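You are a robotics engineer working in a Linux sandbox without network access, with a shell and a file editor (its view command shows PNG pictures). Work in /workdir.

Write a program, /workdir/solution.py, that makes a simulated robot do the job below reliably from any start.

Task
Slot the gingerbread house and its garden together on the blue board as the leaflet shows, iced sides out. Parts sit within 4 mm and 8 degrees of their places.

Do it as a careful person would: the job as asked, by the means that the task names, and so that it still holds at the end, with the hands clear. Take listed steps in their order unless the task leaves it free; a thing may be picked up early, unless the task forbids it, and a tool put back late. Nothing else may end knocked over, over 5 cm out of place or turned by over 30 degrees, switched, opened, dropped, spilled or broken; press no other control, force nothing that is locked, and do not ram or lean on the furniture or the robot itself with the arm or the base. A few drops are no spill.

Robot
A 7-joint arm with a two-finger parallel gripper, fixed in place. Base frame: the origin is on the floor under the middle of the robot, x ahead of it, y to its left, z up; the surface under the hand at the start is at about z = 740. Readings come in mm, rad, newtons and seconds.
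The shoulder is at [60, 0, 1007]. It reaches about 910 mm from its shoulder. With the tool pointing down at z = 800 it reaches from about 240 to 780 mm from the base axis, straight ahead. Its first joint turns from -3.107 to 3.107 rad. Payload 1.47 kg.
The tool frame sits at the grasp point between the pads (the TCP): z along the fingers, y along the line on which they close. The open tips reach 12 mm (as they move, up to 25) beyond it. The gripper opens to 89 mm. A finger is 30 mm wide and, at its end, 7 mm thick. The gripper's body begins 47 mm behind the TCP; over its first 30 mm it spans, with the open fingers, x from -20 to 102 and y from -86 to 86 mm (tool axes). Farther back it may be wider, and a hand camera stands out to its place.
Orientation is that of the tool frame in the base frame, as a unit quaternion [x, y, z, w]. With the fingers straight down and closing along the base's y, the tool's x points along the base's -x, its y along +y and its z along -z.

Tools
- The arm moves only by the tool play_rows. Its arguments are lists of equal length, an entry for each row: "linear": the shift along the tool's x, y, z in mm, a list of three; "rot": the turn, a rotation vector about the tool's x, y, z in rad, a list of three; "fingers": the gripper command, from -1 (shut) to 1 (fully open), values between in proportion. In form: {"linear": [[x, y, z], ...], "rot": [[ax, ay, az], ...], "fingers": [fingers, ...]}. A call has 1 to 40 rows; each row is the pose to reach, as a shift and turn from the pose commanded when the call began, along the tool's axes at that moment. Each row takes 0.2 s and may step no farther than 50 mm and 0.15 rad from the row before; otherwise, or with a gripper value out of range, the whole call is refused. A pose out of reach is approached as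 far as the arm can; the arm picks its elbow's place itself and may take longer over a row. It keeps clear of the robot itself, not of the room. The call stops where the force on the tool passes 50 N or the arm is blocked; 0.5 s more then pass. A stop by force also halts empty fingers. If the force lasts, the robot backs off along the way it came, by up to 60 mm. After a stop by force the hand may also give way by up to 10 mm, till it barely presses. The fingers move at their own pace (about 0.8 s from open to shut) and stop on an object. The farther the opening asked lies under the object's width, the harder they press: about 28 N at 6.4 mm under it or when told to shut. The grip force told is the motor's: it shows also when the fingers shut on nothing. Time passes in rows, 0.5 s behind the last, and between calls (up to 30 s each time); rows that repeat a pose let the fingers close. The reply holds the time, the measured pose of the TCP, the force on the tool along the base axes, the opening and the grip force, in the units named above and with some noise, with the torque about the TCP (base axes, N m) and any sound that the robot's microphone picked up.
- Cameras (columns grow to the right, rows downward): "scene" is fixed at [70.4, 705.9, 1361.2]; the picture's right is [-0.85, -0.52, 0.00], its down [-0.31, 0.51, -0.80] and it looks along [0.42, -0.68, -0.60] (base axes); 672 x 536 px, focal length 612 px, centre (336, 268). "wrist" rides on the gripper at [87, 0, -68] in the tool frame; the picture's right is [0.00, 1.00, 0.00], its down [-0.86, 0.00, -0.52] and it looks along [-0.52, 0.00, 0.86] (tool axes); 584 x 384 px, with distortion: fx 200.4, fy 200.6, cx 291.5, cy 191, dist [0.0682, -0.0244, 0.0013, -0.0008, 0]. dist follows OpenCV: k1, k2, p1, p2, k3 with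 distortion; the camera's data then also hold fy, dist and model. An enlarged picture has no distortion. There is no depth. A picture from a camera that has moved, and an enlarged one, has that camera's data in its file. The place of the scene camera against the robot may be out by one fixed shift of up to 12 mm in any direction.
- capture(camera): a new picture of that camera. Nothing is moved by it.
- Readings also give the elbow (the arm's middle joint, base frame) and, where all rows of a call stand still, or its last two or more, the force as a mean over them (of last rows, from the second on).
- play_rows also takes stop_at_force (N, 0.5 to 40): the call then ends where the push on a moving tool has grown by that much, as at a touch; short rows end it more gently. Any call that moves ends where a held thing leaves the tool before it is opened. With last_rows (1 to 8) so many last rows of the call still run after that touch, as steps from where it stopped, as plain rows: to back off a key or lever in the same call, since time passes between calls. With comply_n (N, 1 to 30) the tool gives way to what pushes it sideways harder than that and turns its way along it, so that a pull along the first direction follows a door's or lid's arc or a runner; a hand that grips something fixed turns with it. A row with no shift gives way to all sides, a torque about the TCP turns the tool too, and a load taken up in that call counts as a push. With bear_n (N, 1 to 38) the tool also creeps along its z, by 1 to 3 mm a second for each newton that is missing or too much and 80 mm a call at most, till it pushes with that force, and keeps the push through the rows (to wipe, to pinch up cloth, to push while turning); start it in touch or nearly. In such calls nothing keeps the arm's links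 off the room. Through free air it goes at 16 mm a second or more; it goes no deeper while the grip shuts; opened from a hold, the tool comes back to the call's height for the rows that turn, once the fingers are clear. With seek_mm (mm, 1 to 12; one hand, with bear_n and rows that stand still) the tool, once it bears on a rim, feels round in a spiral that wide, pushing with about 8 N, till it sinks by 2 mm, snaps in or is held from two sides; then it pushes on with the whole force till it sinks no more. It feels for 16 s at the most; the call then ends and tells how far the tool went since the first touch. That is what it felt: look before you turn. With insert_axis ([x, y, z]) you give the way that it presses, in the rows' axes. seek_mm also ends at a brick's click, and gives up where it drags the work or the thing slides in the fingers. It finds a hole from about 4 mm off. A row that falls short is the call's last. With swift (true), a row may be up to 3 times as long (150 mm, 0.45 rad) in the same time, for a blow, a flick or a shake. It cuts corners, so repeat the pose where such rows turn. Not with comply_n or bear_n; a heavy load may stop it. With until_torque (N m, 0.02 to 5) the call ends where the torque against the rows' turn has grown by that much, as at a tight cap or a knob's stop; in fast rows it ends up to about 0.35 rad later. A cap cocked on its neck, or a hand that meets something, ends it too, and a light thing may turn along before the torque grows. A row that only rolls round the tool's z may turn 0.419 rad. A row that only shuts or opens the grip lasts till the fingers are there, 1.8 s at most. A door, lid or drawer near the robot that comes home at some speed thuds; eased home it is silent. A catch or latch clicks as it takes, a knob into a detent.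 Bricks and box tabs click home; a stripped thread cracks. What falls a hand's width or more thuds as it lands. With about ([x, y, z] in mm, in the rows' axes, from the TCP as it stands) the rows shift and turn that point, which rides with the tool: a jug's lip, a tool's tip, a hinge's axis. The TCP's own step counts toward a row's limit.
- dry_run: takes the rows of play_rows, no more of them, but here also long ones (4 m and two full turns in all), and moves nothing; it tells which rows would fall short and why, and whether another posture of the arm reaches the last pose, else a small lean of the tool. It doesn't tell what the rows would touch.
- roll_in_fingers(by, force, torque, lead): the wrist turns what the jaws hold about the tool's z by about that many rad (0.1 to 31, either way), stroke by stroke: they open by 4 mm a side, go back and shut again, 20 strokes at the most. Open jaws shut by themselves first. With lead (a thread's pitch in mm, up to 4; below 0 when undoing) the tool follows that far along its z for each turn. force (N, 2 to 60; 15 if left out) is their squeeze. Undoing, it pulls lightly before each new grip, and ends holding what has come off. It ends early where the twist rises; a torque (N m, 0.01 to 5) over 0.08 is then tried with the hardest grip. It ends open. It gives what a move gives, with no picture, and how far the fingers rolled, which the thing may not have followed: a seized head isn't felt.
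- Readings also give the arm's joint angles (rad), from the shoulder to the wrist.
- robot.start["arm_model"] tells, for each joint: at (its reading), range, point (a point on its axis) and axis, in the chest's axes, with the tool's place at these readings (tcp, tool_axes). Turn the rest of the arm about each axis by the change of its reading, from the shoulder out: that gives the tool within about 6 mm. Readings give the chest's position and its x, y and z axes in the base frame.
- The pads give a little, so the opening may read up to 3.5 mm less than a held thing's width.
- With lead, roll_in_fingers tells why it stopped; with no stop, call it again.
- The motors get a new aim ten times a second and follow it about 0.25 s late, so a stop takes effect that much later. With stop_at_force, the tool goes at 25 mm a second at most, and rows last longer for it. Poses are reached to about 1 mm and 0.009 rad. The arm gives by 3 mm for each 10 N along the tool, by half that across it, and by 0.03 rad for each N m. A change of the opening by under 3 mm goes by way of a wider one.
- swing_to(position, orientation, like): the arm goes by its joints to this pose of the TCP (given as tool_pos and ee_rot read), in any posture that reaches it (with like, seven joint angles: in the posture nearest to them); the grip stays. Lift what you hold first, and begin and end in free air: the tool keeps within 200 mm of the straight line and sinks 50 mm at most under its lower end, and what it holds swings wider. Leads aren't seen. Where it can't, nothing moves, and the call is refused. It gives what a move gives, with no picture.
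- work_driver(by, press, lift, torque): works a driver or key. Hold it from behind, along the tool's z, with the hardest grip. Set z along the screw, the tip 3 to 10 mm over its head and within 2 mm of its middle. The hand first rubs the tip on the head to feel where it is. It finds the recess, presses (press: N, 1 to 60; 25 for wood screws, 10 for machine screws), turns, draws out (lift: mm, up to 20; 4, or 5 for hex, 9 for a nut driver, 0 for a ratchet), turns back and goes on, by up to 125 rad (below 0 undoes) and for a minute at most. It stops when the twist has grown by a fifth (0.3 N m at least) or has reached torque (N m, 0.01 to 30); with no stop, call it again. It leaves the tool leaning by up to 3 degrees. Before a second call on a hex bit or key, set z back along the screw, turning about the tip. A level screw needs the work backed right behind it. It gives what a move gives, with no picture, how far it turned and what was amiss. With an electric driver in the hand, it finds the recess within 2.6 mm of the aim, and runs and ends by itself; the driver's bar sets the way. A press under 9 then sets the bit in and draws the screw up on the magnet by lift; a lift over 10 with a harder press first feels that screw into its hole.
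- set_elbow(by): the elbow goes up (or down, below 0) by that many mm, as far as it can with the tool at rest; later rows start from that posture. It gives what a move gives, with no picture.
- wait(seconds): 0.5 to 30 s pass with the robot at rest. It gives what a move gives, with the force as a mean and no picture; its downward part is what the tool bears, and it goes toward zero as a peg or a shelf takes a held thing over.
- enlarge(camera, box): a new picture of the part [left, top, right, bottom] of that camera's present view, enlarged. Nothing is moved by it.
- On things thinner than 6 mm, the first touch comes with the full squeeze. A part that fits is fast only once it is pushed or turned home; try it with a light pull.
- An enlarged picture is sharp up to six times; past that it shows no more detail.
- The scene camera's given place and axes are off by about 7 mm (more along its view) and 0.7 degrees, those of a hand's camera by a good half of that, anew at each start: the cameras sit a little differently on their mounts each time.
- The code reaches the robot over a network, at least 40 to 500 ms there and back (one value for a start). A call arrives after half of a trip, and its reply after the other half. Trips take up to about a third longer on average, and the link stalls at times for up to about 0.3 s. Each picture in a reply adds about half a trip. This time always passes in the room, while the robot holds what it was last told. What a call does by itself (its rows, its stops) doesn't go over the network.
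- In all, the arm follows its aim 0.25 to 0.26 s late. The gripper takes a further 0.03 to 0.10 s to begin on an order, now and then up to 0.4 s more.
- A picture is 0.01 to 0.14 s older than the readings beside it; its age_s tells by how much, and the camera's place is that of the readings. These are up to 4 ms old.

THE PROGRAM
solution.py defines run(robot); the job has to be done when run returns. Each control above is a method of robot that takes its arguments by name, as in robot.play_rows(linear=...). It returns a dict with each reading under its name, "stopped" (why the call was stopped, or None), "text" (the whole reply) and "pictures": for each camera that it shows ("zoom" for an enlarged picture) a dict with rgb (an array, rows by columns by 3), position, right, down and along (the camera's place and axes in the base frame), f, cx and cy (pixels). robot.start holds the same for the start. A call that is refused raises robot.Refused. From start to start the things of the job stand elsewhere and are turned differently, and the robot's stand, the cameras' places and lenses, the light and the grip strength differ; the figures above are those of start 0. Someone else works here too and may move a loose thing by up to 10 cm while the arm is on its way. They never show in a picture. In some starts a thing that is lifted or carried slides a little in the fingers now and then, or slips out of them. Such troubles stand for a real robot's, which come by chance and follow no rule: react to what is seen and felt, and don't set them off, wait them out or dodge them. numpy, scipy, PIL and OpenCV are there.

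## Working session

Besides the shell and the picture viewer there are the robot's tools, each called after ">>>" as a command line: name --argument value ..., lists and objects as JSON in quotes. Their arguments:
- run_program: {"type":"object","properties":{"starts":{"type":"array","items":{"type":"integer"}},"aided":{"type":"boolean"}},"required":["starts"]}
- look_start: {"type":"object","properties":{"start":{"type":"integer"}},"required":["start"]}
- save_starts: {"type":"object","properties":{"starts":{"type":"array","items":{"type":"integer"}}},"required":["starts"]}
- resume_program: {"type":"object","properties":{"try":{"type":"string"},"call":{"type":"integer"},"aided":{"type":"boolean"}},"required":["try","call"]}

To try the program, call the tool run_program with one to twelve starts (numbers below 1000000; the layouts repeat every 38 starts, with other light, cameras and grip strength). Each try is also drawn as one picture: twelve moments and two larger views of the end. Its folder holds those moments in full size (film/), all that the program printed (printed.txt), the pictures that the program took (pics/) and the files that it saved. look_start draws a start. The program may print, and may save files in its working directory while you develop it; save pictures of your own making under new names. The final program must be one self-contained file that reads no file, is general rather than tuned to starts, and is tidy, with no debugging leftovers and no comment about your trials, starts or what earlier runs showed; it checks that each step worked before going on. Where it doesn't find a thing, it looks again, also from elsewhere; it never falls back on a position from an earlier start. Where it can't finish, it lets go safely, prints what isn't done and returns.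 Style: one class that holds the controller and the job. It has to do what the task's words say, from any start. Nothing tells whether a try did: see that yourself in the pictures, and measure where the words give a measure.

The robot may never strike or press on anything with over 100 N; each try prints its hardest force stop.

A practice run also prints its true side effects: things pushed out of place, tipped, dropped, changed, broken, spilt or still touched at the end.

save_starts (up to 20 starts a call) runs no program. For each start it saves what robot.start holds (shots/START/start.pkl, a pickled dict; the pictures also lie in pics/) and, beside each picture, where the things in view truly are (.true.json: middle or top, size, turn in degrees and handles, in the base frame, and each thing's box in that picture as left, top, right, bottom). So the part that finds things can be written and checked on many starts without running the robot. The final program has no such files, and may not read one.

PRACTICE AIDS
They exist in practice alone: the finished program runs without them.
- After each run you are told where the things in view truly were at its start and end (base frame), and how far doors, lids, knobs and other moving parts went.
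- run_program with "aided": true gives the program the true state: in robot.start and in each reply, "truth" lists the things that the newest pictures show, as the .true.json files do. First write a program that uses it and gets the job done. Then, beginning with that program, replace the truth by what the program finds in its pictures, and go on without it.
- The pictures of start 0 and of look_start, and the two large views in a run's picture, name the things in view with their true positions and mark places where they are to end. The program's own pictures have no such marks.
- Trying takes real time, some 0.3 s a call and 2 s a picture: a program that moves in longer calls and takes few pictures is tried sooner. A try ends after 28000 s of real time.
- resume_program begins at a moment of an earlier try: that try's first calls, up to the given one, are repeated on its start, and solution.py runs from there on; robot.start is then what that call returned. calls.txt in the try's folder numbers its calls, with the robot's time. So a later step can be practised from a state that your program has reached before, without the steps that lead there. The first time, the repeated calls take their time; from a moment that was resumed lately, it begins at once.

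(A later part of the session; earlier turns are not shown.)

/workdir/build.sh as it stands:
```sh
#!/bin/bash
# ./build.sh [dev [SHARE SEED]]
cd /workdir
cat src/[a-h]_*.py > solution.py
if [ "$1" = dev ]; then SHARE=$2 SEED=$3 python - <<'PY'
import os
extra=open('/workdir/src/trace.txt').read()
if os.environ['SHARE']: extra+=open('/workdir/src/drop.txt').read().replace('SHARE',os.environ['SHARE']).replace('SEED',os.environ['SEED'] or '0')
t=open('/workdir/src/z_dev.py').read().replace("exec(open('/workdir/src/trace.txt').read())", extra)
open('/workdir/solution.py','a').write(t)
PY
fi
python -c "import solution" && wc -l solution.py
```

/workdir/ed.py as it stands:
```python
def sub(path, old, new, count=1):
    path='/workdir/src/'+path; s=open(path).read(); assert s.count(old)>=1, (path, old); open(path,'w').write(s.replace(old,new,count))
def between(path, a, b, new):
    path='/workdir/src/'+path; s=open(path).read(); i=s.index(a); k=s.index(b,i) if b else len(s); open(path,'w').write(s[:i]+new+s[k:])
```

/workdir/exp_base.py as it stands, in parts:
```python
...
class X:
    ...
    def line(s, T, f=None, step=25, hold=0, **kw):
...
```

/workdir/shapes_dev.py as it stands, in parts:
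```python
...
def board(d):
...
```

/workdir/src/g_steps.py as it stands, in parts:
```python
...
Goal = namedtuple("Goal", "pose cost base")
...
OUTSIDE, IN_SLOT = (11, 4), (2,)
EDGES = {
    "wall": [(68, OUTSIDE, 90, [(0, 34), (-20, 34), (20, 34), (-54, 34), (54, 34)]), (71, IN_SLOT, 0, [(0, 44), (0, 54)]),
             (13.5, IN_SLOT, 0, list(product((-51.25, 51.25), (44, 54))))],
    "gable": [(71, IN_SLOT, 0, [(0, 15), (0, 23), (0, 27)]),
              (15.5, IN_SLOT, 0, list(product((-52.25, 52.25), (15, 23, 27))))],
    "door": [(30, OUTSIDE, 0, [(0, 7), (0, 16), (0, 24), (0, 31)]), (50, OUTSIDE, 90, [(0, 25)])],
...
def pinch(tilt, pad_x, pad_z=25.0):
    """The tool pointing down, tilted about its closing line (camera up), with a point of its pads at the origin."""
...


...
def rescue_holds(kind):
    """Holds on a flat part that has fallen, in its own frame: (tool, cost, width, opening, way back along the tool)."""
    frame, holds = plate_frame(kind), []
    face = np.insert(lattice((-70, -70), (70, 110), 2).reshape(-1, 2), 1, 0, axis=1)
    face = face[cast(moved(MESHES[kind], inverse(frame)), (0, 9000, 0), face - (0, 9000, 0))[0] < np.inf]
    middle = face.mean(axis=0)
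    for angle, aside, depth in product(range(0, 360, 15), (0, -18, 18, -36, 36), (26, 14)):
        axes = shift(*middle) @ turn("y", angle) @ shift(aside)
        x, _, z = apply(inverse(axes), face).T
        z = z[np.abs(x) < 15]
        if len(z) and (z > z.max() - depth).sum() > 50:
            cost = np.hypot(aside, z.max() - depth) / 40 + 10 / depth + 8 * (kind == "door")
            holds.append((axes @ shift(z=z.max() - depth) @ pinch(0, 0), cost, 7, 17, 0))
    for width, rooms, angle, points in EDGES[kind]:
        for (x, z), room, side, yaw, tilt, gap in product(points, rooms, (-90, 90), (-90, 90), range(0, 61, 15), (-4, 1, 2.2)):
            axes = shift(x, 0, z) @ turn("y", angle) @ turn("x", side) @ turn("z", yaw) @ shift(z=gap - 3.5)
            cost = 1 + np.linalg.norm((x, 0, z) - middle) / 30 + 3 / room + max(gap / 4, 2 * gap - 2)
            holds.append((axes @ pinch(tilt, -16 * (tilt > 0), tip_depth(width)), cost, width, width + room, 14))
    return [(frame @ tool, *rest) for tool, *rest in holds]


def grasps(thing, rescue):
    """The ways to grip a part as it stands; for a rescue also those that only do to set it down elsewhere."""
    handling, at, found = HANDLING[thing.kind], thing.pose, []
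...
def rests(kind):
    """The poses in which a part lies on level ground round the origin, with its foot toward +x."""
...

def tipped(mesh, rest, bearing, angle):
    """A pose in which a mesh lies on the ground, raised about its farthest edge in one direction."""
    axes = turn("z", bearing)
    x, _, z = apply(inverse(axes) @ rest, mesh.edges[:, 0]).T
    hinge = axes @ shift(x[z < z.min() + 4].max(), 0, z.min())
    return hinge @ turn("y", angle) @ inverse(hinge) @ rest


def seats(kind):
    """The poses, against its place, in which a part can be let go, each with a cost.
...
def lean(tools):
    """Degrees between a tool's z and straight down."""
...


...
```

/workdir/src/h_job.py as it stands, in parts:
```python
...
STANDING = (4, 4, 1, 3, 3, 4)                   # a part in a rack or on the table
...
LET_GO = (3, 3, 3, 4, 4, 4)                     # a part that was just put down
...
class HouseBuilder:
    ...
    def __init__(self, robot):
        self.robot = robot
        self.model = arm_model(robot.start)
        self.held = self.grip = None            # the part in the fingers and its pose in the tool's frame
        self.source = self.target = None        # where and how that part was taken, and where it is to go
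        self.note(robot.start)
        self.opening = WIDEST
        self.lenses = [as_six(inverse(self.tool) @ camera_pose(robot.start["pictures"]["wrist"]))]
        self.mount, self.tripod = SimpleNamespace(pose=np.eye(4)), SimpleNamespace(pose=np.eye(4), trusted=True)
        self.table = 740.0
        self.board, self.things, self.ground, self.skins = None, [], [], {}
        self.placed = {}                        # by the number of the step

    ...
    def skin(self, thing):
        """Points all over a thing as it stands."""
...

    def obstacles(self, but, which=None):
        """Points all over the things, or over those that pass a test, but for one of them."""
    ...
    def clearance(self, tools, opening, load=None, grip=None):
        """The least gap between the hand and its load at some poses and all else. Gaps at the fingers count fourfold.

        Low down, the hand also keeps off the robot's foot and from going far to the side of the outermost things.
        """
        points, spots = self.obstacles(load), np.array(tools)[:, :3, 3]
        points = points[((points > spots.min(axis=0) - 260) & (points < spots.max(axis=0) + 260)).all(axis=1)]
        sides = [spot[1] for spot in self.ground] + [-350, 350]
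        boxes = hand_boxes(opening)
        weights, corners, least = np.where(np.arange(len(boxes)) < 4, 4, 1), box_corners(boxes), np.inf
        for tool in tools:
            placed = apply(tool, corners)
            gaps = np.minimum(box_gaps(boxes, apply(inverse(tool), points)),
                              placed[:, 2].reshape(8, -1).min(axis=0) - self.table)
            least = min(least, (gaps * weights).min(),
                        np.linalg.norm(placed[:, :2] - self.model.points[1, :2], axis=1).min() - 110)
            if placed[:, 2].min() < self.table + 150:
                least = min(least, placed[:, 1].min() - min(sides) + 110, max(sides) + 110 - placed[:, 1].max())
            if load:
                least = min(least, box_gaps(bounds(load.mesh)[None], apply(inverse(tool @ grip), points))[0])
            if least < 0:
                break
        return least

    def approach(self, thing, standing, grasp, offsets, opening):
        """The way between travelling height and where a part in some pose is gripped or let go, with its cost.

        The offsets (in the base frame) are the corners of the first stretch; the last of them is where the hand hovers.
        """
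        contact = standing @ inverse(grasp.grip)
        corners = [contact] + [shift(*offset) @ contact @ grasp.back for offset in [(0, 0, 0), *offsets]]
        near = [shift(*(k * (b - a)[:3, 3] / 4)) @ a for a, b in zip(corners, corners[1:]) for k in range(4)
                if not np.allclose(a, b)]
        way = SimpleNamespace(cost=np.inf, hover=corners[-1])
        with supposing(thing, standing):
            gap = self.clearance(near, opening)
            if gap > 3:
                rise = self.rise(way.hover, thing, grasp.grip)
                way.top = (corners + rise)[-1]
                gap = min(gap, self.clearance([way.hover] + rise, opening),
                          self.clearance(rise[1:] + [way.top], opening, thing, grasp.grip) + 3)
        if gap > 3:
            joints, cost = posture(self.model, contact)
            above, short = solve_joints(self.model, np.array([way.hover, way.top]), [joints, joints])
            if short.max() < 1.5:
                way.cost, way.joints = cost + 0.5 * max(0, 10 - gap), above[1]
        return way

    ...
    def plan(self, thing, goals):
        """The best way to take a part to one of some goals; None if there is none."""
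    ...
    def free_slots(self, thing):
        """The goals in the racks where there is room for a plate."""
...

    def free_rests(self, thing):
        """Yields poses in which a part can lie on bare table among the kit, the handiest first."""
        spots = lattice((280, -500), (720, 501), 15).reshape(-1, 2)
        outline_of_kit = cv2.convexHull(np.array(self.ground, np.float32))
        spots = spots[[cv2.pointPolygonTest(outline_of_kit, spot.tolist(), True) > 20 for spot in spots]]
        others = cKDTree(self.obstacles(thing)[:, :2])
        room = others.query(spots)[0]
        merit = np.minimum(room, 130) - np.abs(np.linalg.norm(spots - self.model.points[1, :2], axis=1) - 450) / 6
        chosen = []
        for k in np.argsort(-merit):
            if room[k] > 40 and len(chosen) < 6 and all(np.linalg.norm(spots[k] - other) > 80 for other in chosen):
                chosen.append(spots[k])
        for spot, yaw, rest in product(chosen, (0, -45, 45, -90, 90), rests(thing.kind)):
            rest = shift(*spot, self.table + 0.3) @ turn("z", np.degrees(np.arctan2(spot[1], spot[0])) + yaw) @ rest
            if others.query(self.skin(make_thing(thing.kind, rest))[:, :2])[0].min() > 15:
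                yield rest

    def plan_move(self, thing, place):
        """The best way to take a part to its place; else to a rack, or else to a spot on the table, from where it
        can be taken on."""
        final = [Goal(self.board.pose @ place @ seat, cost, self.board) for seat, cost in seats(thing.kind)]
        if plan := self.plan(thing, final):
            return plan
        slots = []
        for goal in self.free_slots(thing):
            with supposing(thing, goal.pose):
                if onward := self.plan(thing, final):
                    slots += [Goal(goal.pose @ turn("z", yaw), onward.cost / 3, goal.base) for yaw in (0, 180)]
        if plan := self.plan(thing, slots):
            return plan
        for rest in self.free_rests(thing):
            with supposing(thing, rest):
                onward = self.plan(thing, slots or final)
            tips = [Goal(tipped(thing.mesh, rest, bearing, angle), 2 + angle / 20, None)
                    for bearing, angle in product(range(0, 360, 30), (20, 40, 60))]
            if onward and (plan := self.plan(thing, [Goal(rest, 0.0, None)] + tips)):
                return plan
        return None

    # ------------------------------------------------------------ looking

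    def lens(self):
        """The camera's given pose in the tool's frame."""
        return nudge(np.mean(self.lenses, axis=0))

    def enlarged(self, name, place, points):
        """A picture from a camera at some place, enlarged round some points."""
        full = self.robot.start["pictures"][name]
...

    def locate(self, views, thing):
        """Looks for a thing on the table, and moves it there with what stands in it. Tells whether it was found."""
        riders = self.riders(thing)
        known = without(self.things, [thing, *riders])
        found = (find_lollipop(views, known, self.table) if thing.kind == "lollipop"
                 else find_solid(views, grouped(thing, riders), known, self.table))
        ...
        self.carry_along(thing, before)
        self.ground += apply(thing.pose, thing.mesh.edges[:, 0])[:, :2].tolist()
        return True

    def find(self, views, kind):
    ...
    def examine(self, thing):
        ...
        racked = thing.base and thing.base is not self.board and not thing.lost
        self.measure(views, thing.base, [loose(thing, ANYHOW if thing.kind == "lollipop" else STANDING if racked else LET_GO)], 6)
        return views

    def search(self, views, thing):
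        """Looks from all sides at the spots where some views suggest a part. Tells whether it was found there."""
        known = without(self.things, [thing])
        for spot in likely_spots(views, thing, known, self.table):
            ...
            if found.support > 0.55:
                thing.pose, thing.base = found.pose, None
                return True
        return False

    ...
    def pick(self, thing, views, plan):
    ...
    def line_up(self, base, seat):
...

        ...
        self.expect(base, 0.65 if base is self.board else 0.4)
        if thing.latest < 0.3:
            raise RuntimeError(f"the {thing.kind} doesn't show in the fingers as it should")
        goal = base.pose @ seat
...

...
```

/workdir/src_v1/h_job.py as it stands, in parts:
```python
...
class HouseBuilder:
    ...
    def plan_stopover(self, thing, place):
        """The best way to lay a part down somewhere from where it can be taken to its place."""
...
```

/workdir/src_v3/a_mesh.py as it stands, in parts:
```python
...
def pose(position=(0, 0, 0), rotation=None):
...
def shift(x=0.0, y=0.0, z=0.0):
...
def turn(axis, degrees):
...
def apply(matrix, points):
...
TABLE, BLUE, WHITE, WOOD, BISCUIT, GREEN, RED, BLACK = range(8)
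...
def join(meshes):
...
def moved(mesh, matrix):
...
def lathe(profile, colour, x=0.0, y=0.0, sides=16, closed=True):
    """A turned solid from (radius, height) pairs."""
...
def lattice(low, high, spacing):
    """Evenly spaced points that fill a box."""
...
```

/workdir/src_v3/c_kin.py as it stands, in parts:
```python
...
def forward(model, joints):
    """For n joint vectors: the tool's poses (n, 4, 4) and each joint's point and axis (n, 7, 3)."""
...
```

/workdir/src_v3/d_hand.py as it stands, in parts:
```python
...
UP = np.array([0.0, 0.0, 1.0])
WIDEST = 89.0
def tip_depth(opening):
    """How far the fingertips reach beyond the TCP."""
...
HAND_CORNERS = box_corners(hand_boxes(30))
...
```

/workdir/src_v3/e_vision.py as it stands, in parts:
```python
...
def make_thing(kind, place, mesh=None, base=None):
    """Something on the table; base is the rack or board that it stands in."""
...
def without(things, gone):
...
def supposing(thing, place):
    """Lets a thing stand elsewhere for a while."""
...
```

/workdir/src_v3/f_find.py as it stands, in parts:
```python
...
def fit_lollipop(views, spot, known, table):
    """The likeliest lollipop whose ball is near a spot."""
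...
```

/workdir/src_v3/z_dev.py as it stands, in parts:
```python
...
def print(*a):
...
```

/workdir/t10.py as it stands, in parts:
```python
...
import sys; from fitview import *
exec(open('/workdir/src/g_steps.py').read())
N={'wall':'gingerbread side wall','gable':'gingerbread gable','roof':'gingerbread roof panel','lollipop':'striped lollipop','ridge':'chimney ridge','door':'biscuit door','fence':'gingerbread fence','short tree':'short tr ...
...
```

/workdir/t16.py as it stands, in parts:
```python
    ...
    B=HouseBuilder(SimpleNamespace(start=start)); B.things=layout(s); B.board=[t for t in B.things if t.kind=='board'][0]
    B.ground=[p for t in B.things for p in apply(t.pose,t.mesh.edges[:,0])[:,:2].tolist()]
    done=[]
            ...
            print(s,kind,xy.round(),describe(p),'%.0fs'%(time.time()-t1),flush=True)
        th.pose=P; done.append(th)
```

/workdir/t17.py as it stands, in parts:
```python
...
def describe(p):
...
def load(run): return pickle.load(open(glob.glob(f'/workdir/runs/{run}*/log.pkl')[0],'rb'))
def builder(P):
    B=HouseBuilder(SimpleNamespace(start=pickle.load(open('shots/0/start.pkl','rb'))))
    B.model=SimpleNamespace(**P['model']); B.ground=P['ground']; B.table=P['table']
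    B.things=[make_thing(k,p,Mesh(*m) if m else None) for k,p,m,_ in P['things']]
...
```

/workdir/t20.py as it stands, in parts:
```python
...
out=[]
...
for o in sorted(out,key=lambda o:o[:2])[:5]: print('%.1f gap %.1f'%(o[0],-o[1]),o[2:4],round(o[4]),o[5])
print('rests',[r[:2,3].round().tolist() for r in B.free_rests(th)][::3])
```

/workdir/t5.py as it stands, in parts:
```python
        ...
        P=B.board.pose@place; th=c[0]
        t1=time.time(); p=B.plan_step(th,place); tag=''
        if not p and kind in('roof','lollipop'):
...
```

View /workdir/v/a.jpg

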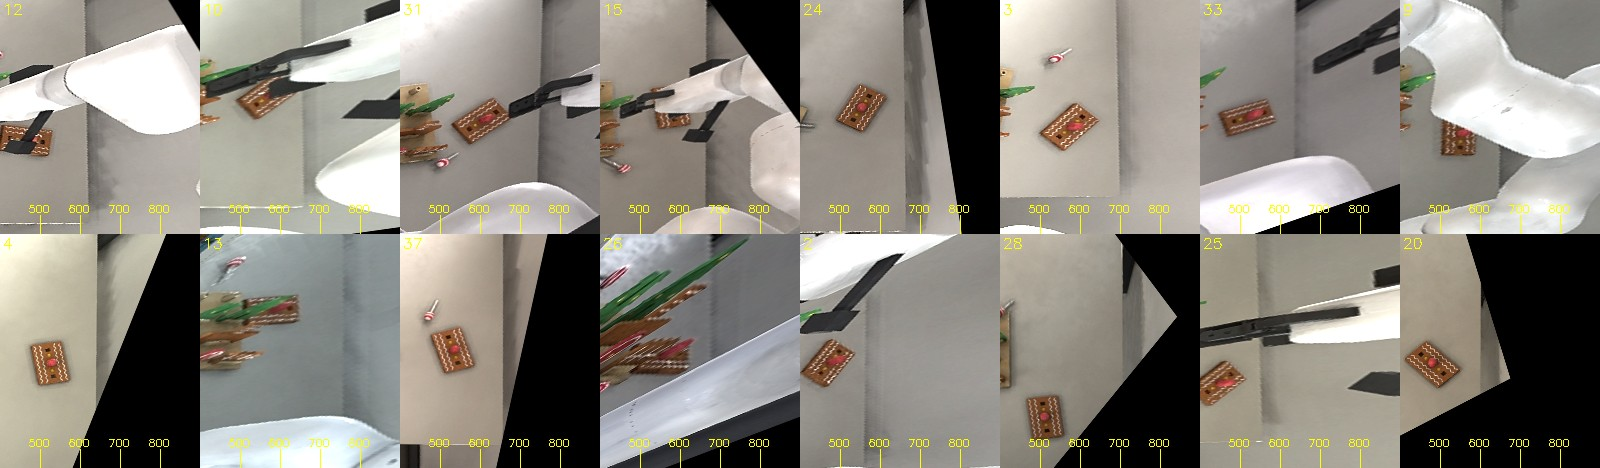

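```bash
cd /workdir; python - <<'E'
from ed import *
sub('h_job.py','''        Low down, the hand also keeps off the robot's foot and from going far to the side of the outermost things.
''','''        The hand also keeps off the robot's foot, and off the room beside the outermost things: a wall may be close.
''')
sub('h_job.py','''        points = points[((points > spots.min(axis=0) - 260) & (points < spots.max(axis=0) + 260)).all(axis=1)]
        sides = [spot[1] for spot in self.ground] + [-350, 350]
''','''        points = points[((points > spots.min(axis=0) - 260) & (points < spots.max(axis=0) + 260)).all(axis=1)]
        right, left = min(self.ground[:, 1].min(), -450) - 40, max(self.ground[:, 1].max(), 450) + 40
''')
sub('h_job.py','''            least = min(least, (gaps * weights).min(),
                        np.linalg.norm(placed[:, :2] - self.model.points[1, :2], axis=1).min() - 110)
            if placed[:, 2].min() < self.table + 150:
                least = min(least, placed[:, 1].min() - min(sides) + 110, max(sides) + 110 - placed[:, 1].max())
''','''            least = min(least, (gaps * weights).min(), placed[:, 1].min() - right, left - placed[:, 1].max(),
                        np.linalg.norm(placed[:, :2] - self.model.points[1, :2], axis=1).min() - 110)
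''')
sub('h_job.py','''        self.board, self.things, self.ground, self.skins = None, [], [], {}
''','''        self.board, self.things, self.skins = None, [], {}
        self.ground = np.array([(450.0, 0.0)])  # spots where the table is known to be
''')
sub('h_job.py','''cv2.convexHull(np.array(self.ground, np.float32))''','''cv2.convexHull(self.ground.astype(np.float32))''')
sub('h_job.py','''        self.ground += apply(thing.pose, thing.mesh.edges[:, 0])[:, :2].tolist()
        return True
''','''        self.note_ground(thing)
        return True
''')
sub('h_job.py','''    def locate(self, views, thing):''','''    def note_ground(self, thing):
        self.ground = np.r_[self.ground, apply(thing.pose, thing.mesh.edges[:, 0])[:, :2]]

    def locate(self, views, thing):''')
sub('h_job.py','''                thing.pose, thing.base = found.pose, None
''','''                thing.pose, thing.base = found.pose, None
                self.note_ground(thing)
''')
sub('h_job.py','''        if thing.latest < 0.3:
''','''        if thing.support < 0.3:
''')
sub('h_job.py','''else STANDING if racked else LET_GO)], 6)
''','''else STANDING if racked else LET_GO)], 6)
        if thing.kind == "lollipop" and not thing.base:
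            rolled = fit_lollipop(views, thing.pose[:3, 3], without(self.things, [thing]), self.table)
            if rolled.support > thing.support:
                thing.pose, thing.support, thing.latest = rolled.pose, rolled.support, rolled.latest
''')
between('h_job.py','''    def free_rests(self, thing):''','''    def plan_move(self''','''    def free_rests(self, thing, lies):
        """Yields poses in which a part can lie on bare table among the kit in one of some ways, the handiest first."""
        spots = lattice((280, -500), (720, 501), 15).reshape(-1, 2)
        outline_of_kit = cv2.convexHull(self.ground.astype(np.float32))
        spots = spots[[cv2.pointPolygonTest(outline_of_kit, spot.tolist(), True) > 20 for spot in spots]]
        others = cKDTree(self.obstacles(thing)[:, :2])
        room, radius = others.query(spots)[0], np.linalg.norm(spots - self.model.points[1, :2], axis=1)
        merit = np.minimum(room, 130) - np.abs(radius - 450) / 6 - np.maximum(np.abs(spots[:, 1]) - 350, 0) / 2
        chosen = []
        for k in np.argsort(-merit):
            if room[k] > 40 and len(chosen) < 6 and all(np.linalg.norm(spots[k] - other) > 80 for other in chosen):
                chosen.append(spots[k])
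        for spot, yaw, rest in product(chosen, (0, -45, 45, -90, 90), lies):
            rest = shift(*spot, self.table + 0.3) @ turn("z", np.degrees(np.arctan2(spot[1], spot[0])) + yaw) @ rest
            if others.query(self.skin(make_thing(thing.kind, rest))[:, :2])[0].min() > 15:
                yield rest

''')
sub('h_job.py','''self.free_rests(thing):''','''self.free_rests(thing, rests(thing.kind)):''')
E
sed -i 's/B.ground=\[p for t in B.things for p in apply(t.pose,t.mesh.edges\[:,0\])\[:,:2\].tolist()\]/B.ground=np.array([p for t in B.things for p in apply(t.pose,t.mesh.edges[:,0])[:,:2].tolist()])/' t5.py t16.py
sed -i "s/B.ground=P\['ground'\]/B.ground=np.array(P['ground'])/" t17.py; sed -i 's/B.free_rests(th)/B.free_rests(th,rests(th.kind))/' t20.py
python - <<'E'
s=open('/workdir/t5.py').read()
a=s.index("        t1=time.time(); p=B.plan_step"); b=s.index("        th.pose=P; done")
s=s[:a]+'''        t1=time.time(); p=B.plan_move(th,place); tag=''
        if p and p.base is not B.board: tag='STOP%s'%(p.goal[:2,3].round())
        if tag or not p or p.cost>4: out.append(kind[:4]+tag+(':%.1f(%d,%d)'%(p.cost,lean(p.pick.hover),lean(p.put.hover)) if p else ':NONE%s%s'%(th.pose[:3,3].round(),th.pose[:3,2]))+'%.0fs'%(time.time()-t1))
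'''+s[b:]
open('/workdir/t5.py','w').write(s)
E
(OMP_NUM_THREADS=1 python t5.py $(seq 0 18) > f1.txt 2>&1 & OMP_NUM_THREADS=1 python t5.py $(seq 19 37) > f2.txt 2>&1; wait); cat f1.txt f2.txt | sed -E 's/ +/ /g' | cut -c1-200
```

```text
0 [583. 97.] -90 door:4.8(23,23)1s loll:4.3(39,41)1s 5s
1 [530. 8.] -99 door:4.8(23,23)1s lollSTOP[ 385. -305.]:0.5(15,15)0s loll:4.2(39,40)1s 6s
2 [476. -26.] -15 door:4.7(24,24)1s loll:4.1(39,40)0s 5s
3 [528. -48.] 17 door:4.4(23,23)1s 4s
4 [540. -50.] -90 door:4.7(23,23)1s loll:4.3(32,49)0s loll:4.2(23,57)1s 6s
5 [477. -43.] 13 door:4.6(23,23)1s lollSTOP[610. 400.]:5.4(12,11)2s loll:5.4(32,49)1s 8s
6 [414. -79.] 15 door:4.5(23,23)1s loll:5.9(39,42)1s 11s
7 [513. -26.] -4 door:4.7(24,24)1s 5s
8 [460. 22.] -14 door:4.5(24,24)1s lollSTOP[ 430. -215.]:5.1(8,16)4s 7s
9 [376. -54.] 4 door:4.5(23,23)1s loll:4.2(31,49)1s lollSTOP[ 325. -290.]:1.7(23,23)1s 12s
10 [510. -60.] -23 door:4.4(23,23)1s loll:5.1(48,45)1s 5s
11 [441. -4.] -21 door:4.6(23,24)1s loll:4.2(48,32)1s 10s
12 [542. -14.] -95 door:4.6(23,23)1s lollSTOP[ 715. -110.]:0.0(0,0)4s lollSTOP[ 711. -110.]:4.0(15,8)1s 8s
13 [525. -89.] -98 door:5.3(23,23)1s lollSTOP[460. 355.]:3.1(23,23)1s loll:4.2(39,40)1s 6s
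14 [622. 58.] 2 gabl:5.7(13,0)0s door:5.7(24,24)1s loll:6.9(31,49)1s 5s
15 [500. -58.] -98 door:4.6(23,23)1s loll:4.8(40,42)1s 5s
16 [588. 4.] -87 door:4.4(23,24)1s lollSTOP[ 520. -455.]:2.8(15,15)1s lollSTOP[ 520. -455.]:1.7(8,8)1s 5s
17 [409. -14.] -19 door:4.8(23,23)1s 9s
18 [512. 8.] -5 door:4.7(23,23)1s loll:10.8(55,33)3s 7s
19 [507. -27.] -165 door:4.6(23,23)1s loll:4.2(48,44)0s 4s
20 [424. -2.] 29 door:4.4(23,23)1s 10s
21 [527. 58.] -164 door:4.8(23,23)1s 5s
22 [466. 90.] -5 door:4.6(23,23)1s lollSTOP[ 310. -155.]:0.3(0,0)6s 9s
23 [491. 8.] -83 door:5.1(23,23)1s lollSTOP[685. 10.]:0.6(15,15)0s 5s
24 [468. -43.] 174 door:4.5(23,23)1s lollSTOP[385. 310.]:0.0(0,0)1s 5s
25 [550. 0.] 93 door:4.4(23,24)1s loll:5.1(40,31)1s lollSTOP[ 385. -380.]:0.2(0,0)0s 4s
26 [489. -85.] -2 door:4.6(23,24)1s loll:4.9(48,34)1s 12s
27 [559. 67.] 158 door:4.3(24,24)1s 4s
28 [ 536. -114.] -91 door:4.7(23,23)1s loll:4.8(48,44)1s 6s
29 [734. -5.] -92 gabl:9.6(3,7)0s door:4.6(23,24)1s lollSTOP[520. 25.]:5.3(39,39)0s 5s
30 [460. -26.] -166 door:4.7(23,23)1s 4s
31 [ 479. -116.] 163 door:4.5(23,23)1s lollSTOP[460. 340.]:3.1(7,7)2s 7s
32 [405. -11.] 10 door:4.7(23,23)1s loll:4.8(23,57)1s lollSTOP[655. 70.]:0.0(0,0)1s 10s
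33 [548. -31.] -179 door:4.6(23,24)1s lollSTOP[700. 190.]:2.2(8,7)1s 6s
34 [568. 36.] 176 door:4.4(23,23)1s lollSTOP[ 415. -275.]:0.2(8,7)1s 5s
35 [499. 52.] 91 door:4.2(24,24)1s loll:10.8(56,33)4s lollSTOP[715. 25.]:7.1(0,0)2s 10s
36 [544. 23.] 167 door:4.4(23,23)1s lollSTOP[ 445. -140.]:2.2(15,15)2s 5s
37 [611. -5.] -180 door:4.5(23,24)1s lollSTOP[595. 400.]:2.3(8,8)0s 4s
```

```bash
cd /workdir; python - <<'E'
from ed import *
between('g_steps.py','''    for width, rooms, angle, points in EDGES[kind]:''','''    return [(frame @ tool''','''    for width, rooms, angle, points in EDGES[kind]:
        leans = [(tilt, 0) for tilt in range(0, 61, 15)] + [(0, roll) for roll in (-24, -12, 12, 24) if rooms is OUTSIDE]
        for (x, z), room, side, yaw, (tilt, roll), gap in product(points, rooms, (-90, 90), (-90, 90), leans, (-4, 1, 2.2)):
            across, deep = np.abs(turn("z", roll)[:2, :2]) @ (width, 7)
            axes = shift(x, 0, z) @ turn("y", angle) @ turn("x", side) @ turn("z", yaw) @ turn("x", roll)
            tool = axes @ shift(z=gap - deep / 2) @ pinch(tilt, -16 * (tilt > 0), tip_depth(across))
            cost = 1 + np.linalg.norm((x, 0, z) - middle) / 30 + 3 / room + max(gap / 4, 2 * gap - 2) + abs(roll) / 8
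            if across + room <= WIDEST:
                holds.append((tool, cost, across, across + room, 14))
''')
sub('g_steps.py','''def tipped(mesh''','''def as_it_lies(thing):
    """A part turned as it is, but on level ground round the origin."""
    points = thing.mesh.edges[:, 0] @ thing.pose[:3, :3].T
    return pose(-np.r_[points[:, :2].mean(axis=0), points[:, 2].min()], thing.pose[:3, :3])


def tipped(mesh''')
between('h_job.py','''    def plan_move(self''','''    # ------------------------------------------------------------ looking''','''    def plan_stopover(self, thing, goals):
        """A way to lay a part on the table so that it can be taken on from there to one of some goals."""
        for rest in self.free_rests(thing, rests(thing.kind)):
            with supposing(thing, rest):
                onward = self.plan(thing, goals)
            tips = [Goal(tipped(thing.mesh, rest, bearing, angle), 2 + angle / 20, None)
                    for bearing, angle in product(range(0, 360, 30), (20, 40, 60))]
            if onward and (plan := self.plan(thing, [Goal(rest, 0.0, None)] + tips)):
                return plan
        return None

    def plan_move(self, thing, place):
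        """The best way to take a part to its place; else to a rack or the table, from where it can be taken on."""
        final = [Goal(self.board.pose @ place @ seat, cost, self.board) for seat, cost in seats(thing.kind)]
        if plan := self.plan(thing, final):
            return plan
        slots = []
        for goal in self.free_slots(thing):
            with supposing(thing, goal.pose):
                if onward := self.plan(thing, final):
                    slots += [Goal(goal.pose @ turn("z", yaw), onward.cost / 3, goal.base) for yaw in (0, 180)]
        if plan := self.plan(thing, slots):
            return plan
        elsewhere = self.free_rests(thing, [turn("z", yaw) @ as_it_lies(thing) for yaw in (0, 180)])
        elsewhere = [Goal(rest, 0.0, None) for rest in elsewhere]
        if not self.plan(thing, elsewhere):
            return None
        if plan := self.plan_stopover(thing, slots or final):
            return plan
        for goal in elsewhere:
            with supposing(thing, goal.pose):
                onward = self.plan(thing, slots) or self.plan_stopover(thing, slots or final)
            if onward and (plan := self.plan(thing, [goal])):
                return plan
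        return self.plan(thing, elsewhere)

''')
E
python t17.py 026_start10 373;  python t20.py 026_start10 373
cat > t22.py <<'E'
# upside-down roof in the open, by yaw
from t17 import *
L=load('026_start10'); P=[p for p in L['plans'] if p['n']==373][0]; B,th=builder(P); lie=as_it_lies(th)
for yaw in range(0,360,45):
    th.pose=shift(445,235,740)@turn('z',yaw)@lie; t0=time.time()
    print(yaw,(th.pose[:3,2]).round(2),describe(B.plan_move(th,P['place'])),'%.0fs'%(time.time()-t0),flush=True)
E
timeout 500 python t22.py
```

```text
373 roof 8.8 to [451. 235.] w 75.79459949149354 open 87 at [-2. -0. -4.] lean 16 16 37s
roof [357.1  33.2 765.5] axes [[-0.77, 0.42, -0.48], [0.48, 0.88, -0.0], [0.42, -0.23, -0.88]] in board [-176.8   24.5   13.3]
2762 980 48
8.0 gap 6.6 (np.float64(75.79459949149354), np.float64(86.79459949149354)) 16 [-1. -0. -3.]
8.0 gap 6.6 (np.float64(75.79459949149354), np.float64(86.79459949149354)) 16 [-1. -0. -3.]
8.5 gap 6.6 (np.float64(75.79459949149354), np.float64(86.79459949149354)) 16 [-1. -0. -3.]
8.5 gap 6.6 (np.float64(75.79459949149354), np.float64(86.79459949149354)) 16 [-1.  0. -3.]
8.5 gap 11.2 (np.float64(75.79459949149354), np.float64(86.79459949149354)) 16 [-2. -0. -4.]
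rests [[445.0, 235.0], [445.0, 235.0], [460.0, 325.0], [460.0, 325.0], [490.0, 160.0], [445.0, -230.0], [445.0, -230.0], [490.0, 400.0], [490.0, 400.0]]
0 [ 0.4 -0.2 -0.9] 14.4 to [462. 245.] w 7 open 17 at [-49.   0.   4.] lean 62 30 9s
45 [ 0.5  0.1 -0.9] 6.6 to [449. 239.] w 72.27661128236828 open 83 at [-0.  0.  3.] lean 4 4 31s
90 [ 0.2  0.4 -0.9] 6.6 to [449. 239.] w 72.27661128236828 open 83 at [-0.  0.  3.] lean 4 4 54s
135 [-0.1  0.5 -0.9] 6.7 to [449. 231.] w 72.27661128236828 open 83 at [-0.  0.  3.] lean 4 4 21s
180 [-0.4  0.2 -0.9] 14.7 to [462. 245.] w 7 open 17 at [-49.   0.   3.] lean 62 30 15s
225 [-0.5 -0.1 -0.9] 14.6 to [462. 245.] w 7 open 17 at [-49. -36.   3.] lean 62 30 9s
270 [-0.2 -0.4 -0.9] 14.5 to [462. 245.] w 7 open 17 at [-49.   0.   3.] lean 62 30 15s
315 [ 0.1 -0.5 -0.9] 7.3 to [441. 239.] w 72.27661128236828 open 83 at [-0.  0.  3.] lean 4 4 27s
```

```bash
cd /workdir; python - <<'E'
from ed import *
between('d_hand.py','''def arm_mesh(model, joints):''','''                 for a, b in zip(bends, bends[1:]) for length''','''def arm_line(model, joints):
    """The bends of the arm's middle line. It runs round the side of the shoulder, the elbow and the wrist."""
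    _, (points,), (axes,) = forward(model, joints)
    asides = ((1, 0), (1, 95), (3, 95), (3, -10), (5, 60), (5, -10), (6, 0))
    return np.array([points[k] - aside * axes[k] for k, aside in asides])


def arm_mesh(model, joints):
    """The arm's links as thick rods."""
    bends = arm_line(model, joints)
    return join([moved(lathe([(30, -70), (70, -30), (70, length + 30), (30, length + 70)], BLACK, sides=8),
                       pose(a, Rotation.align_vectors([b - a], [UP])[0].as_matrix()))
''')
E
tail -14 src/d_hand.py; cat > t23.py <<'E'
from t17 import *
for run in sorted(glob.glob('runs/02[345678]*')):
    try: L=pickle.load(open(run+'/log.pkl','rb'))
    except: continue
    if not L.get('plans'): continue
    B,_=builder(L['plans'][0]); out=[]
    for c in L['calls']:
        r=c['reply']
        if 'joint angles' in r:
            T=pose(r['tool_pos'],Rotation.from_quat(r['ee_rot']).as_matrix()); ln=arm_line(B.model,np.array(r['joint angles']))
            out.append((ln[3:,2].min()-740,lean(T),c['n'],ln[:,1].min(),apply(T,HAND_CORNERS)[:,1].min()))
    out=np.array(out); print(run,out[out[:,0].argmin()][:3],'arm y',out[:,3].min().round(),'hand y',out[:,4].min().round(),'ground',B.ground[:,1].min().round())
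E
python t23.py
```

```text
def arm_line(model, joints):
    """The bends of the arm's middle line. It runs round the side of the shoulder, the elbow and the wrist."""
    _, (points,), (axes,) = forward(model, joints)
    asides = ((1, 0), (1, 95), (3, 95), (3, -10), (5, 60), (5, -10), (6, 0))
    return np.array([points[k] - aside * axes[k] for k, aside in asides])


def arm_mesh(model, joints):
    """The arm's links as thick rods."""
    bends = arm_line(model, joints)
    return join([moved(lathe([(30, -70), (70, -30), (70, length + 30), (30, length + 70)], BLACK, sides=8),
                       pose(a, Rotation.align_vectors([b - a], [UP])[0].as_matrix()))
                 for a, b in zip(bends, bends[1:]) for length in [np.linalg.norm(b - a)]])
runs/025_start0 [142.6  45.1 226. ] arm y -184.0 hand y -290.0 ground -428.0
runs/025_start2 [139.8  46.4  98. ] arm y -316.0 hand y -431.0 ground -558.0
runs/025_start7 [130.5  45.8 247. ] arm y -226.0 hand y -289.0 ground -484.0
runs/025_start8 [145.   49.9 190. ] arm y -360.0 hand y -446.0 ground -497.0
runs/026_start10 [176.5  24.1 299. ] arm y -539.0 hand y -669.0 ground -621.0
runs/026_start11 [  97.2   60.7 1159. ] arm y -304.0 hand y -407.0 ground -481.0
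runs/026_start7 [181.2  25.1 141. ] arm y -322.0 hand y -390.0 ground -484.0
runs/026_start9 [172.3  31.9 204. ] arm y -425.0 hand y -535.0 ground -582.0
runs/028_start12 [170.8  24.  316. ] arm y -562.0 hand y -662.0 ground -505.0
runs/028_start13 [147.   40.1 389. ] arm y -582.0 hand y -710.0 ground -581.0
runs/028_start14 [147.5  39.8 348. ] arm y -397.0 hand y -492.0 ground -428.0
runs/028_start16 [147.3  40.  338. ] arm y -485.0 hand y -600.0 ground -515.0
```

```bash
cd /workdir; python - <<'E'
from ed import *
sub('h_job.py','''    def approach(self, thing''','''    def arm_is_free(self, joints):
        """Whether the forearm and the wrist keep off the table and all things."""
        bends = arm_line(self.model, joints)[3:]
        line = np.linspace(bends[:-1], bends[1:], 12).reshape(-1, 3)
        return min(cKDTree(line).query(self.obstacles(None))[0].min(), line[:, 2].min() - self.table) > 60

    def approach(self, thing''')
sub('h_job.py','''            if short.max() < 1.5:
                way.cost''','''            if short.max() < 1.5 and self.arm_is_free(joints):
                way.cost''')
E
timeout 500 python t22.py; ./build.sh dev 0.5 1
```

```text
0 [ 0.4 -0.2 -0.9] 14.4 to [462. 245.] w 7 open 17 at [-49.   0.   4.] lean 62 30 10s
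45 [ 0.5  0.1 -0.9] 6.6 to [449. 239.] w 72.27661128236828 open 83 at [-0.  0.  3.] lean 4 4 34s
90 [ 0.2  0.4 -0.9] 6.6 to [449. 239.] w 72.27661128236828 open 83 at [-0.  0.  3.] lean 4 4 56s
135 [-0.1  0.5 -0.9] 6.7 to [449. 231.] w 72.27661128236828 open 83 at [-0.  0.  3.] lean 4 4 19s
180 [-0.4  0.2 -0.9] 14.7 to [462. 245.] w 7 open 17 at [-49.   0.   3.] lean 62 30 14s
225 [-0.5 -0.1 -0.9] 14.6 to [462. 245.] w 7 open 17 at [-49. -36.   3.] lean 62 30 8s
270 [-0.2 -0.4 -0.9] 14.5 to [462. 245.] w 7 open 17 at [-49.   0.   3.] lean 62 30 14s
315 [ 0.1 -0.5 -0.9] 7.3 to [441. 239.] w 72.27661128236828 open 83 at [-0.  0.  3.] lean 4 4 26s
1982 solution.py
```

>>> run_program --starts '[15,17,18,19]' --aided true

```text
start 15: the program ran to its end; ended at 1569 s after 829 calls; force stops 0; side effects: none; picture: runs/029_start15/film.png
truly, at the start (base frame, mm): house board middle [500.0, -58.0, 754.0], turned -98.0 degrees; gingerbread side wall middle [491.0, 215.0, 784.0], turned -86.0 degrees; gingerbread gable middle [608.0, 224.0, 800.0], turned -86.0 degrees; gingerbread roof panel middle [507.0, 430.0, 753.0], turned -136.0 degrees; striped lollipop middle [698.0, -314.0, 748.0], turned -24.0 degrees; gingerbread side wall middle [548.0, 220.0, 784.0], turned -86.0 degrees; gingerbread gable middle [669.0, 228.0, 800.0], turned -86.0 degrees; gingerbread roof panel middle [582.0, -558.0, 753.0], turned -81.0 degrees; striped lollipop middle [408.0, -416.0, 748.0], turned -36.0 degrees; chimney ridge middle [509.0, -338.0, 784.0], turned -88.0 degrees; biscuit door middle [450.0, -287.0, 775.0], turned -88.0 degrees; gingerbread fence middle [453.0, -370.0, 770.0], turned -88.0 degrees; short tree half middle [567.0, -295.0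, 780.0], turned -88.0 degrees; tall tree half middle [571.0, -375.0, 792.0], turned -88.0 degrees; biscuit rack middle [542.0, -336.0, 753.0], turned -88.0 degrees
truly, at the end (base frame, mm): house board middle [500.0, -58.0, 754.0], turned -98.0 degrees; gingerbread side wall middle [532.0, 9.0, 786.0], turned 172.0 degrees; gingerbread gable middle [487.0, -25.0, 802.0], turned -98.0 degrees; gingerbread roof panel middle [533.0, 15.0, 840.0], turned -98.0 degrees; striped lollipop middle [698.0, -314.0, 748.0], turned -24.0 degrees; gingerbread side wall middle [521.0, -70.0, 786.0], turned -8.0 degrees; gingerbread gable middle [566.0, -36.0, 802.0], turned 82.0 degrees; gingerbread roof panel middle [519.0, -76.0, 840.0], turned -98.0 degrees; striped lollipop middle [408.0, -416.0, 748.0], turned -36.0 degrees; chimney ridge middle [527.0, -31.0, 866.0], turned -8.0 degrees; biscuit door middle [478.0, -24.0, 777.0], turned -98.0 degrees; gingerbread fence middle [453.0, -370.0, 770.0], turned -88.0 degrees; short tree half middle [523.0, -147.0, 782.0], turned 82.0 degrees; tall tree half middle [570.0, -377.0, 792.0], turned -86.0 degrees; biscuit rack middle [542.0, -336.0, 753.0], turned -88.0 degrees
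[147] Part 5: the door slipped out of the fingers
[240] Part 6: the ridge slipped out of the fingers
[335] Part 7: the roof slipped out of the fingers
[577] Part 8: the roof isn't where it was
[651] Part 9: the short tree slipped out of the fingers
[720] Part 10: the tall tree slipped out of the fingers
[732] Part 10: the tall tree isn't where it was
[748] Part 10: the tall tree isn't where it was
[764] Part 10: the tall tree isn't where it was
[780] Part 10: the tall tree isn't where it was
[796] Part 10: the tall tree isn't where it was
[812] Part 10: the tall tree isn't where it was
[828] Part 10: the tall tree isn't where it was
[829] Not in place: tall tree, lollipop, lollipop, fence

start 17: the program ran to its end; ended at 1170 s after 666 calls; force stops 0; side effects: none; picture: runs/029_start17/film.png
truly, at the start (base frame, mm): house board middle [409.0, -14.0, 754.0], turned -19.0 degrees; gingerbread side wall middle [407.0, 209.0, 784.0], turned -86.0 degrees; gingerbread gable middle [524.0, 217.0, 800.0], turned -86.0 degrees; gingerbread roof panel middle [526.0, 401.0, 753.0], turned -20.0 degrees; striped lollipop middle [693.0, 112.0, 748.0], turned -26.0 degrees; gingerbread side wall middle [464.0, 213.0, 784.0], turned -86.0 degrees; gingerbread gable middle [584.0, 221.0, 800.0], turned -86.0 degrees; gingerbread roof panel middle [561.0, -449.0, 753.0], turned 102.0 degrees; striped lollipop middle [668.0, -119.0, 748.0], turned -97.0 degrees; chimney ridge middle [468.0, -279.0, 784.0], turned -95.0 degrees; biscuit door middle [416.0, -222.0, 775.0], turned -95.0 degrees; gingerbread fence middle [409.0, -304.0, 770.0], turned -95.0 degrees; short tree half middle [531.0, -244.0, 780.0], turned -95.0 degrees; tall tree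 half middle [525.0, -324.0, 792.0], turned -95.0 degrees; biscuit rack middle [497.0, 215.0, 751.0], turned -86.0 degrees
truly, at the end (base frame, mm): house board middle [409.0, -14.0, 754.0], turned -19.0 degrees; gingerbread side wall middle [350.0, 30.0, 786.0], turned -109.0 degrees; gingerbread gable middle [375.0, -21.0, 802.0], turned -19.0 degrees; gingerbread roof panel middle [432.0, 2.0, 840.0], turned -19.0 degrees; striped lollipop middle [324.0, -57.0, 786.0], turned 8.0 degrees; gingerbread side wall middle [426.0, 4.0, 786.0], turned 71.0 degrees; gingerbread gable middle [402.0, 55.0, 802.0], turned 161.0 degrees; gingerbread roof panel middle [345.0, 32.0, 840.0], turned -19.0 degrees; striped lollipop middle [413.0, -166.0, 748.0], turned -172.0 degrees; chimney ridge middle [389.0, 17.0, 866.0], turned 71.0 degrees; biscuit door middle [372.0, -29.0, 777.0], turned -18.0 degrees; gingerbread fence middle [408.0, -304.0, 770.0], turned -95.0 degrees; short tree half middle [502.0, -10.0, 782.0], turned 161.0 degrees; tall tree half middle [503.0, -9.0, 794.0], turned 71.0 degrees; biscuit rack middle [500.0, -282.0, 753.0], turned -95.0 degrees; biscuit rack middle [496.0, 215.0, 751.0], turned -86.0 degrees
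[146] Part 5: the door slipped out of the fingers
[285] Part 7: the roof slipped out of the fingers
[365] Part 8: the fingers didn't shut on the roof
[376] Part 8: the roof isn't where it was
[520] Part 11: the lollipop slipped out of the fingers
[599] Part 12: the lollipop slipped out of the fingers
[630] Part 12: no lollipop can be reached
[636] Part 12: no lollipop can be reached
[642] Part 12: no lollipop can be reached
[648] Part 12: no lollipop can be reached
[654] Part 12: no lollipop can be reached
[660] Part 12: no lollipop can be reached
[666] Part 12: no lollipop can be reached
[666] Not in place: lollipop, fence

start 18: the program ran to its end; ended at 962 s after 547 calls; force stops 0; side effects: none; picture: runs/029_start18/film.png
truly, at the start (base frame, mm): house board middle [512.0, 8.0, 754.0], turned -5.0 degrees; gingerbread side wall middle [555.0, 305.0, 784.0], turned -99.0 degrees; gingerbread gable middle [671.0, 287.0, 800.0], turned -99.0 degrees; gingerbread roof panel middle [570.0, 464.0, 753.0], turned 59.0 degrees; striped lollipop middle [646.0, -236.0, 758.0], turned 173.0 degrees; gingerbread side wall middle [611.0, 296.0, 784.0], turned -99.0 degrees; gingerbread gable middle [731.0, 278.0, 800.0], turned -99.0 degrees; gingerbread roof panel middle [525.0, -377.0, 753.0], turned 119.0 degrees; striped lollipop middle [676.0, -309.0, 748.0], turned -116.0 degrees; chimney ridge middle [551.0, -193.0, 784.0], turned -89.0 degrees; biscuit door middle [492.0, -141.0, 775.0], turned -89.0 degrees; gingerbread fence middle [495.0, -224.0, 770.0], turned -89.0 degrees; short tree half middle [610.0, -151.0, 780.0], turned -89.0 degrees; tall tree half middle [612.0, -231.0, 792.0], turned -89.0 degrees
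truly, at the end (base frame, mm): house board middle [512.0, 8.0, 754.0], turned -5.0 degrees; gingerbread side wall middle [444.0, 35.0, 786.0], turned -94.0 degrees; gingerbread gable middle [481.0, -8.0, 802.0], turned -5.0 degrees; gingerbread roof panel middle [438.0, 36.0, 840.0], turned 176.0 degrees; striped lollipop middle [645.0, -236.0, 758.0], turned 173.0 degrees; gingerbread side wall middle [523.0, 29.0, 786.0], turned 86.0 degrees; gingerbread gable middle [487.0, 72.0, 802.0], turned 175.0 degrees; gingerbread roof panel middle [530.0, 28.0, 840.0], turned 176.0 degrees; striped lollipop middle [440.0, -54.0, 786.0], turned 175.0 degrees; chimney ridge middle [484.0, 31.0, 866.0], turned 85.0 degrees; gingerbread fence middle [494.0, -224.0, 770.0], turned -88.0 degrees; short tree half middle [600.0, 36.0, 782.0], turned 175.0 degrees; tall tree half middle [600.0, 37.0, 794.0], turned 85.0 degrees; biscuit rack middle [583.0, -192.0, 753.0], turned -88.0 degrees; leaflet middle [900.0, -21.0, 873.0], turned -94.0 degrees
[92] Part 3: the gable slipped out of the fingers
[245] Part 7: the roof slipped out of the fingers
[425] Part 9: the short tree slipped out of the fingers
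[504] Part 12: no lollipop can be reached
[510] Part 12: no lollipop can be reached
[516] Part 12: no lollipop can be reached
[522] Part 12: no lollipop can be reached
[528] Part 12: no lollipop can be reached
[534] Part 12: no lollipop can be reached
[540] Part 12: no lollipop can be reached
[546] Part 12: no lollipop can be reached
[546] Not in place: lollipop, fence

start 19: the program ran to its end; ended at 1160 s after 678 calls; force stops 0; side effects: none; picture: runs/029_start19/film.png
truly, at the start (base frame, mm): house board middle [507.0, -27.0, 754.0], turned -165.0 degrees; gingerbread side wall middle [526.0, 192.0, 784.0], turned -87.0 degrees; gingerbread gable middle [643.0, 198.0, 800.0], turned -87.0 degrees; gingerbread roof panel middle [726.0, 368.0, 753.0], turned -19.0 degrees; striped lollipop middle [408.0, -309.0, 752.0], turned -60.0 degrees; gingerbread side wall middle [583.0, 195.0, 784.0], turned -87.0 degrees; gingerbread gable middle [704.0, 201.0, 800.0], turned -87.0 degrees; gingerbread roof panel middle [610.0, -478.0, 753.0], turned 108.0 degrees; striped lollipop middle [423.0, -382.0, 748.0], turned -93.0 degrees; chimney ridge middle [497.0, -282.0, 784.0], turned -78.0 degrees; biscuit door middle [431.0, -242.0, 775.0], turned -78.0 degrees; gingerbread fence middle [448.0, -323.0, 770.0], turned -78.0 degrees; short tree half middle [548.0, -230.0, 780.0], turned -78.0 degrees; tall tree half middle [564.0, -308.0, 792.0], turned -78.0 degrees; biscuit rack middle [616.0, 197.0, 751.0], turned -87.0 degrees
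truly, at the end (base frame, mm): house board middle [507.0, -27.0, 754.0], turned -165.0 degrees; gingerbread side wall middle [580.0, -30.0, 786.0], turned 105.0 degrees; gingerbread gable middle [532.0, -1.0, 802.0], turned -165.0 degrees; gingerbread roof panel middle [498.0, -51.0, 840.0], turned -165.0 degrees; striped lollipop middle [552.0, 54.0, 786.0], turned 120.0 degrees; gingerbread side wall middle [503.0, -51.0, 786.0], turned -75.0 degrees; gingerbread gable middle [553.0, -79.0, 802.0], turned 15.0 degrees; gingerbread roof panel middle [587.0, -28.0, 840.0], turned -165.0 degrees; striped lollipop middle [482.0, 38.0, 786.0], turned 74.0 degrees; chimney ridge middle [542.0, -40.0, 866.0], turned -75.0 degrees; biscuit door middle [529.0, 6.0, 777.0], turned -165.0 degrees; gingerbread fence middle [416.0, 17.0, 772.0], turned -164.0 degrees; short tree half middle [432.0, -84.0, 782.0], turned 15.0 degrees; tall tree half middle [432.0, -84.0, 794.0], turned -75.0 degrees; biscuit rack middle [615.0, 196.0, 751.0], turned -87.0 degrees; biscuit rack middle [529.0, -275.0, 753.0], turned -78.0 degrees
[39] Part 1: the wall slipped out of the fingers
[62] Part 2: the wall slipped out of the fingers
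[128] Part 3: the gable slipped out of the fingers
[258] Part 7: the roof slipped out of the fingers
[330] Part 8: the roof slipped out of the fingers
[437] Part 10: the tall tree slipped out of the fingers
[532] Part 11: the lollipop slipped out of the fingers
[678] The house and its garden stand.
```

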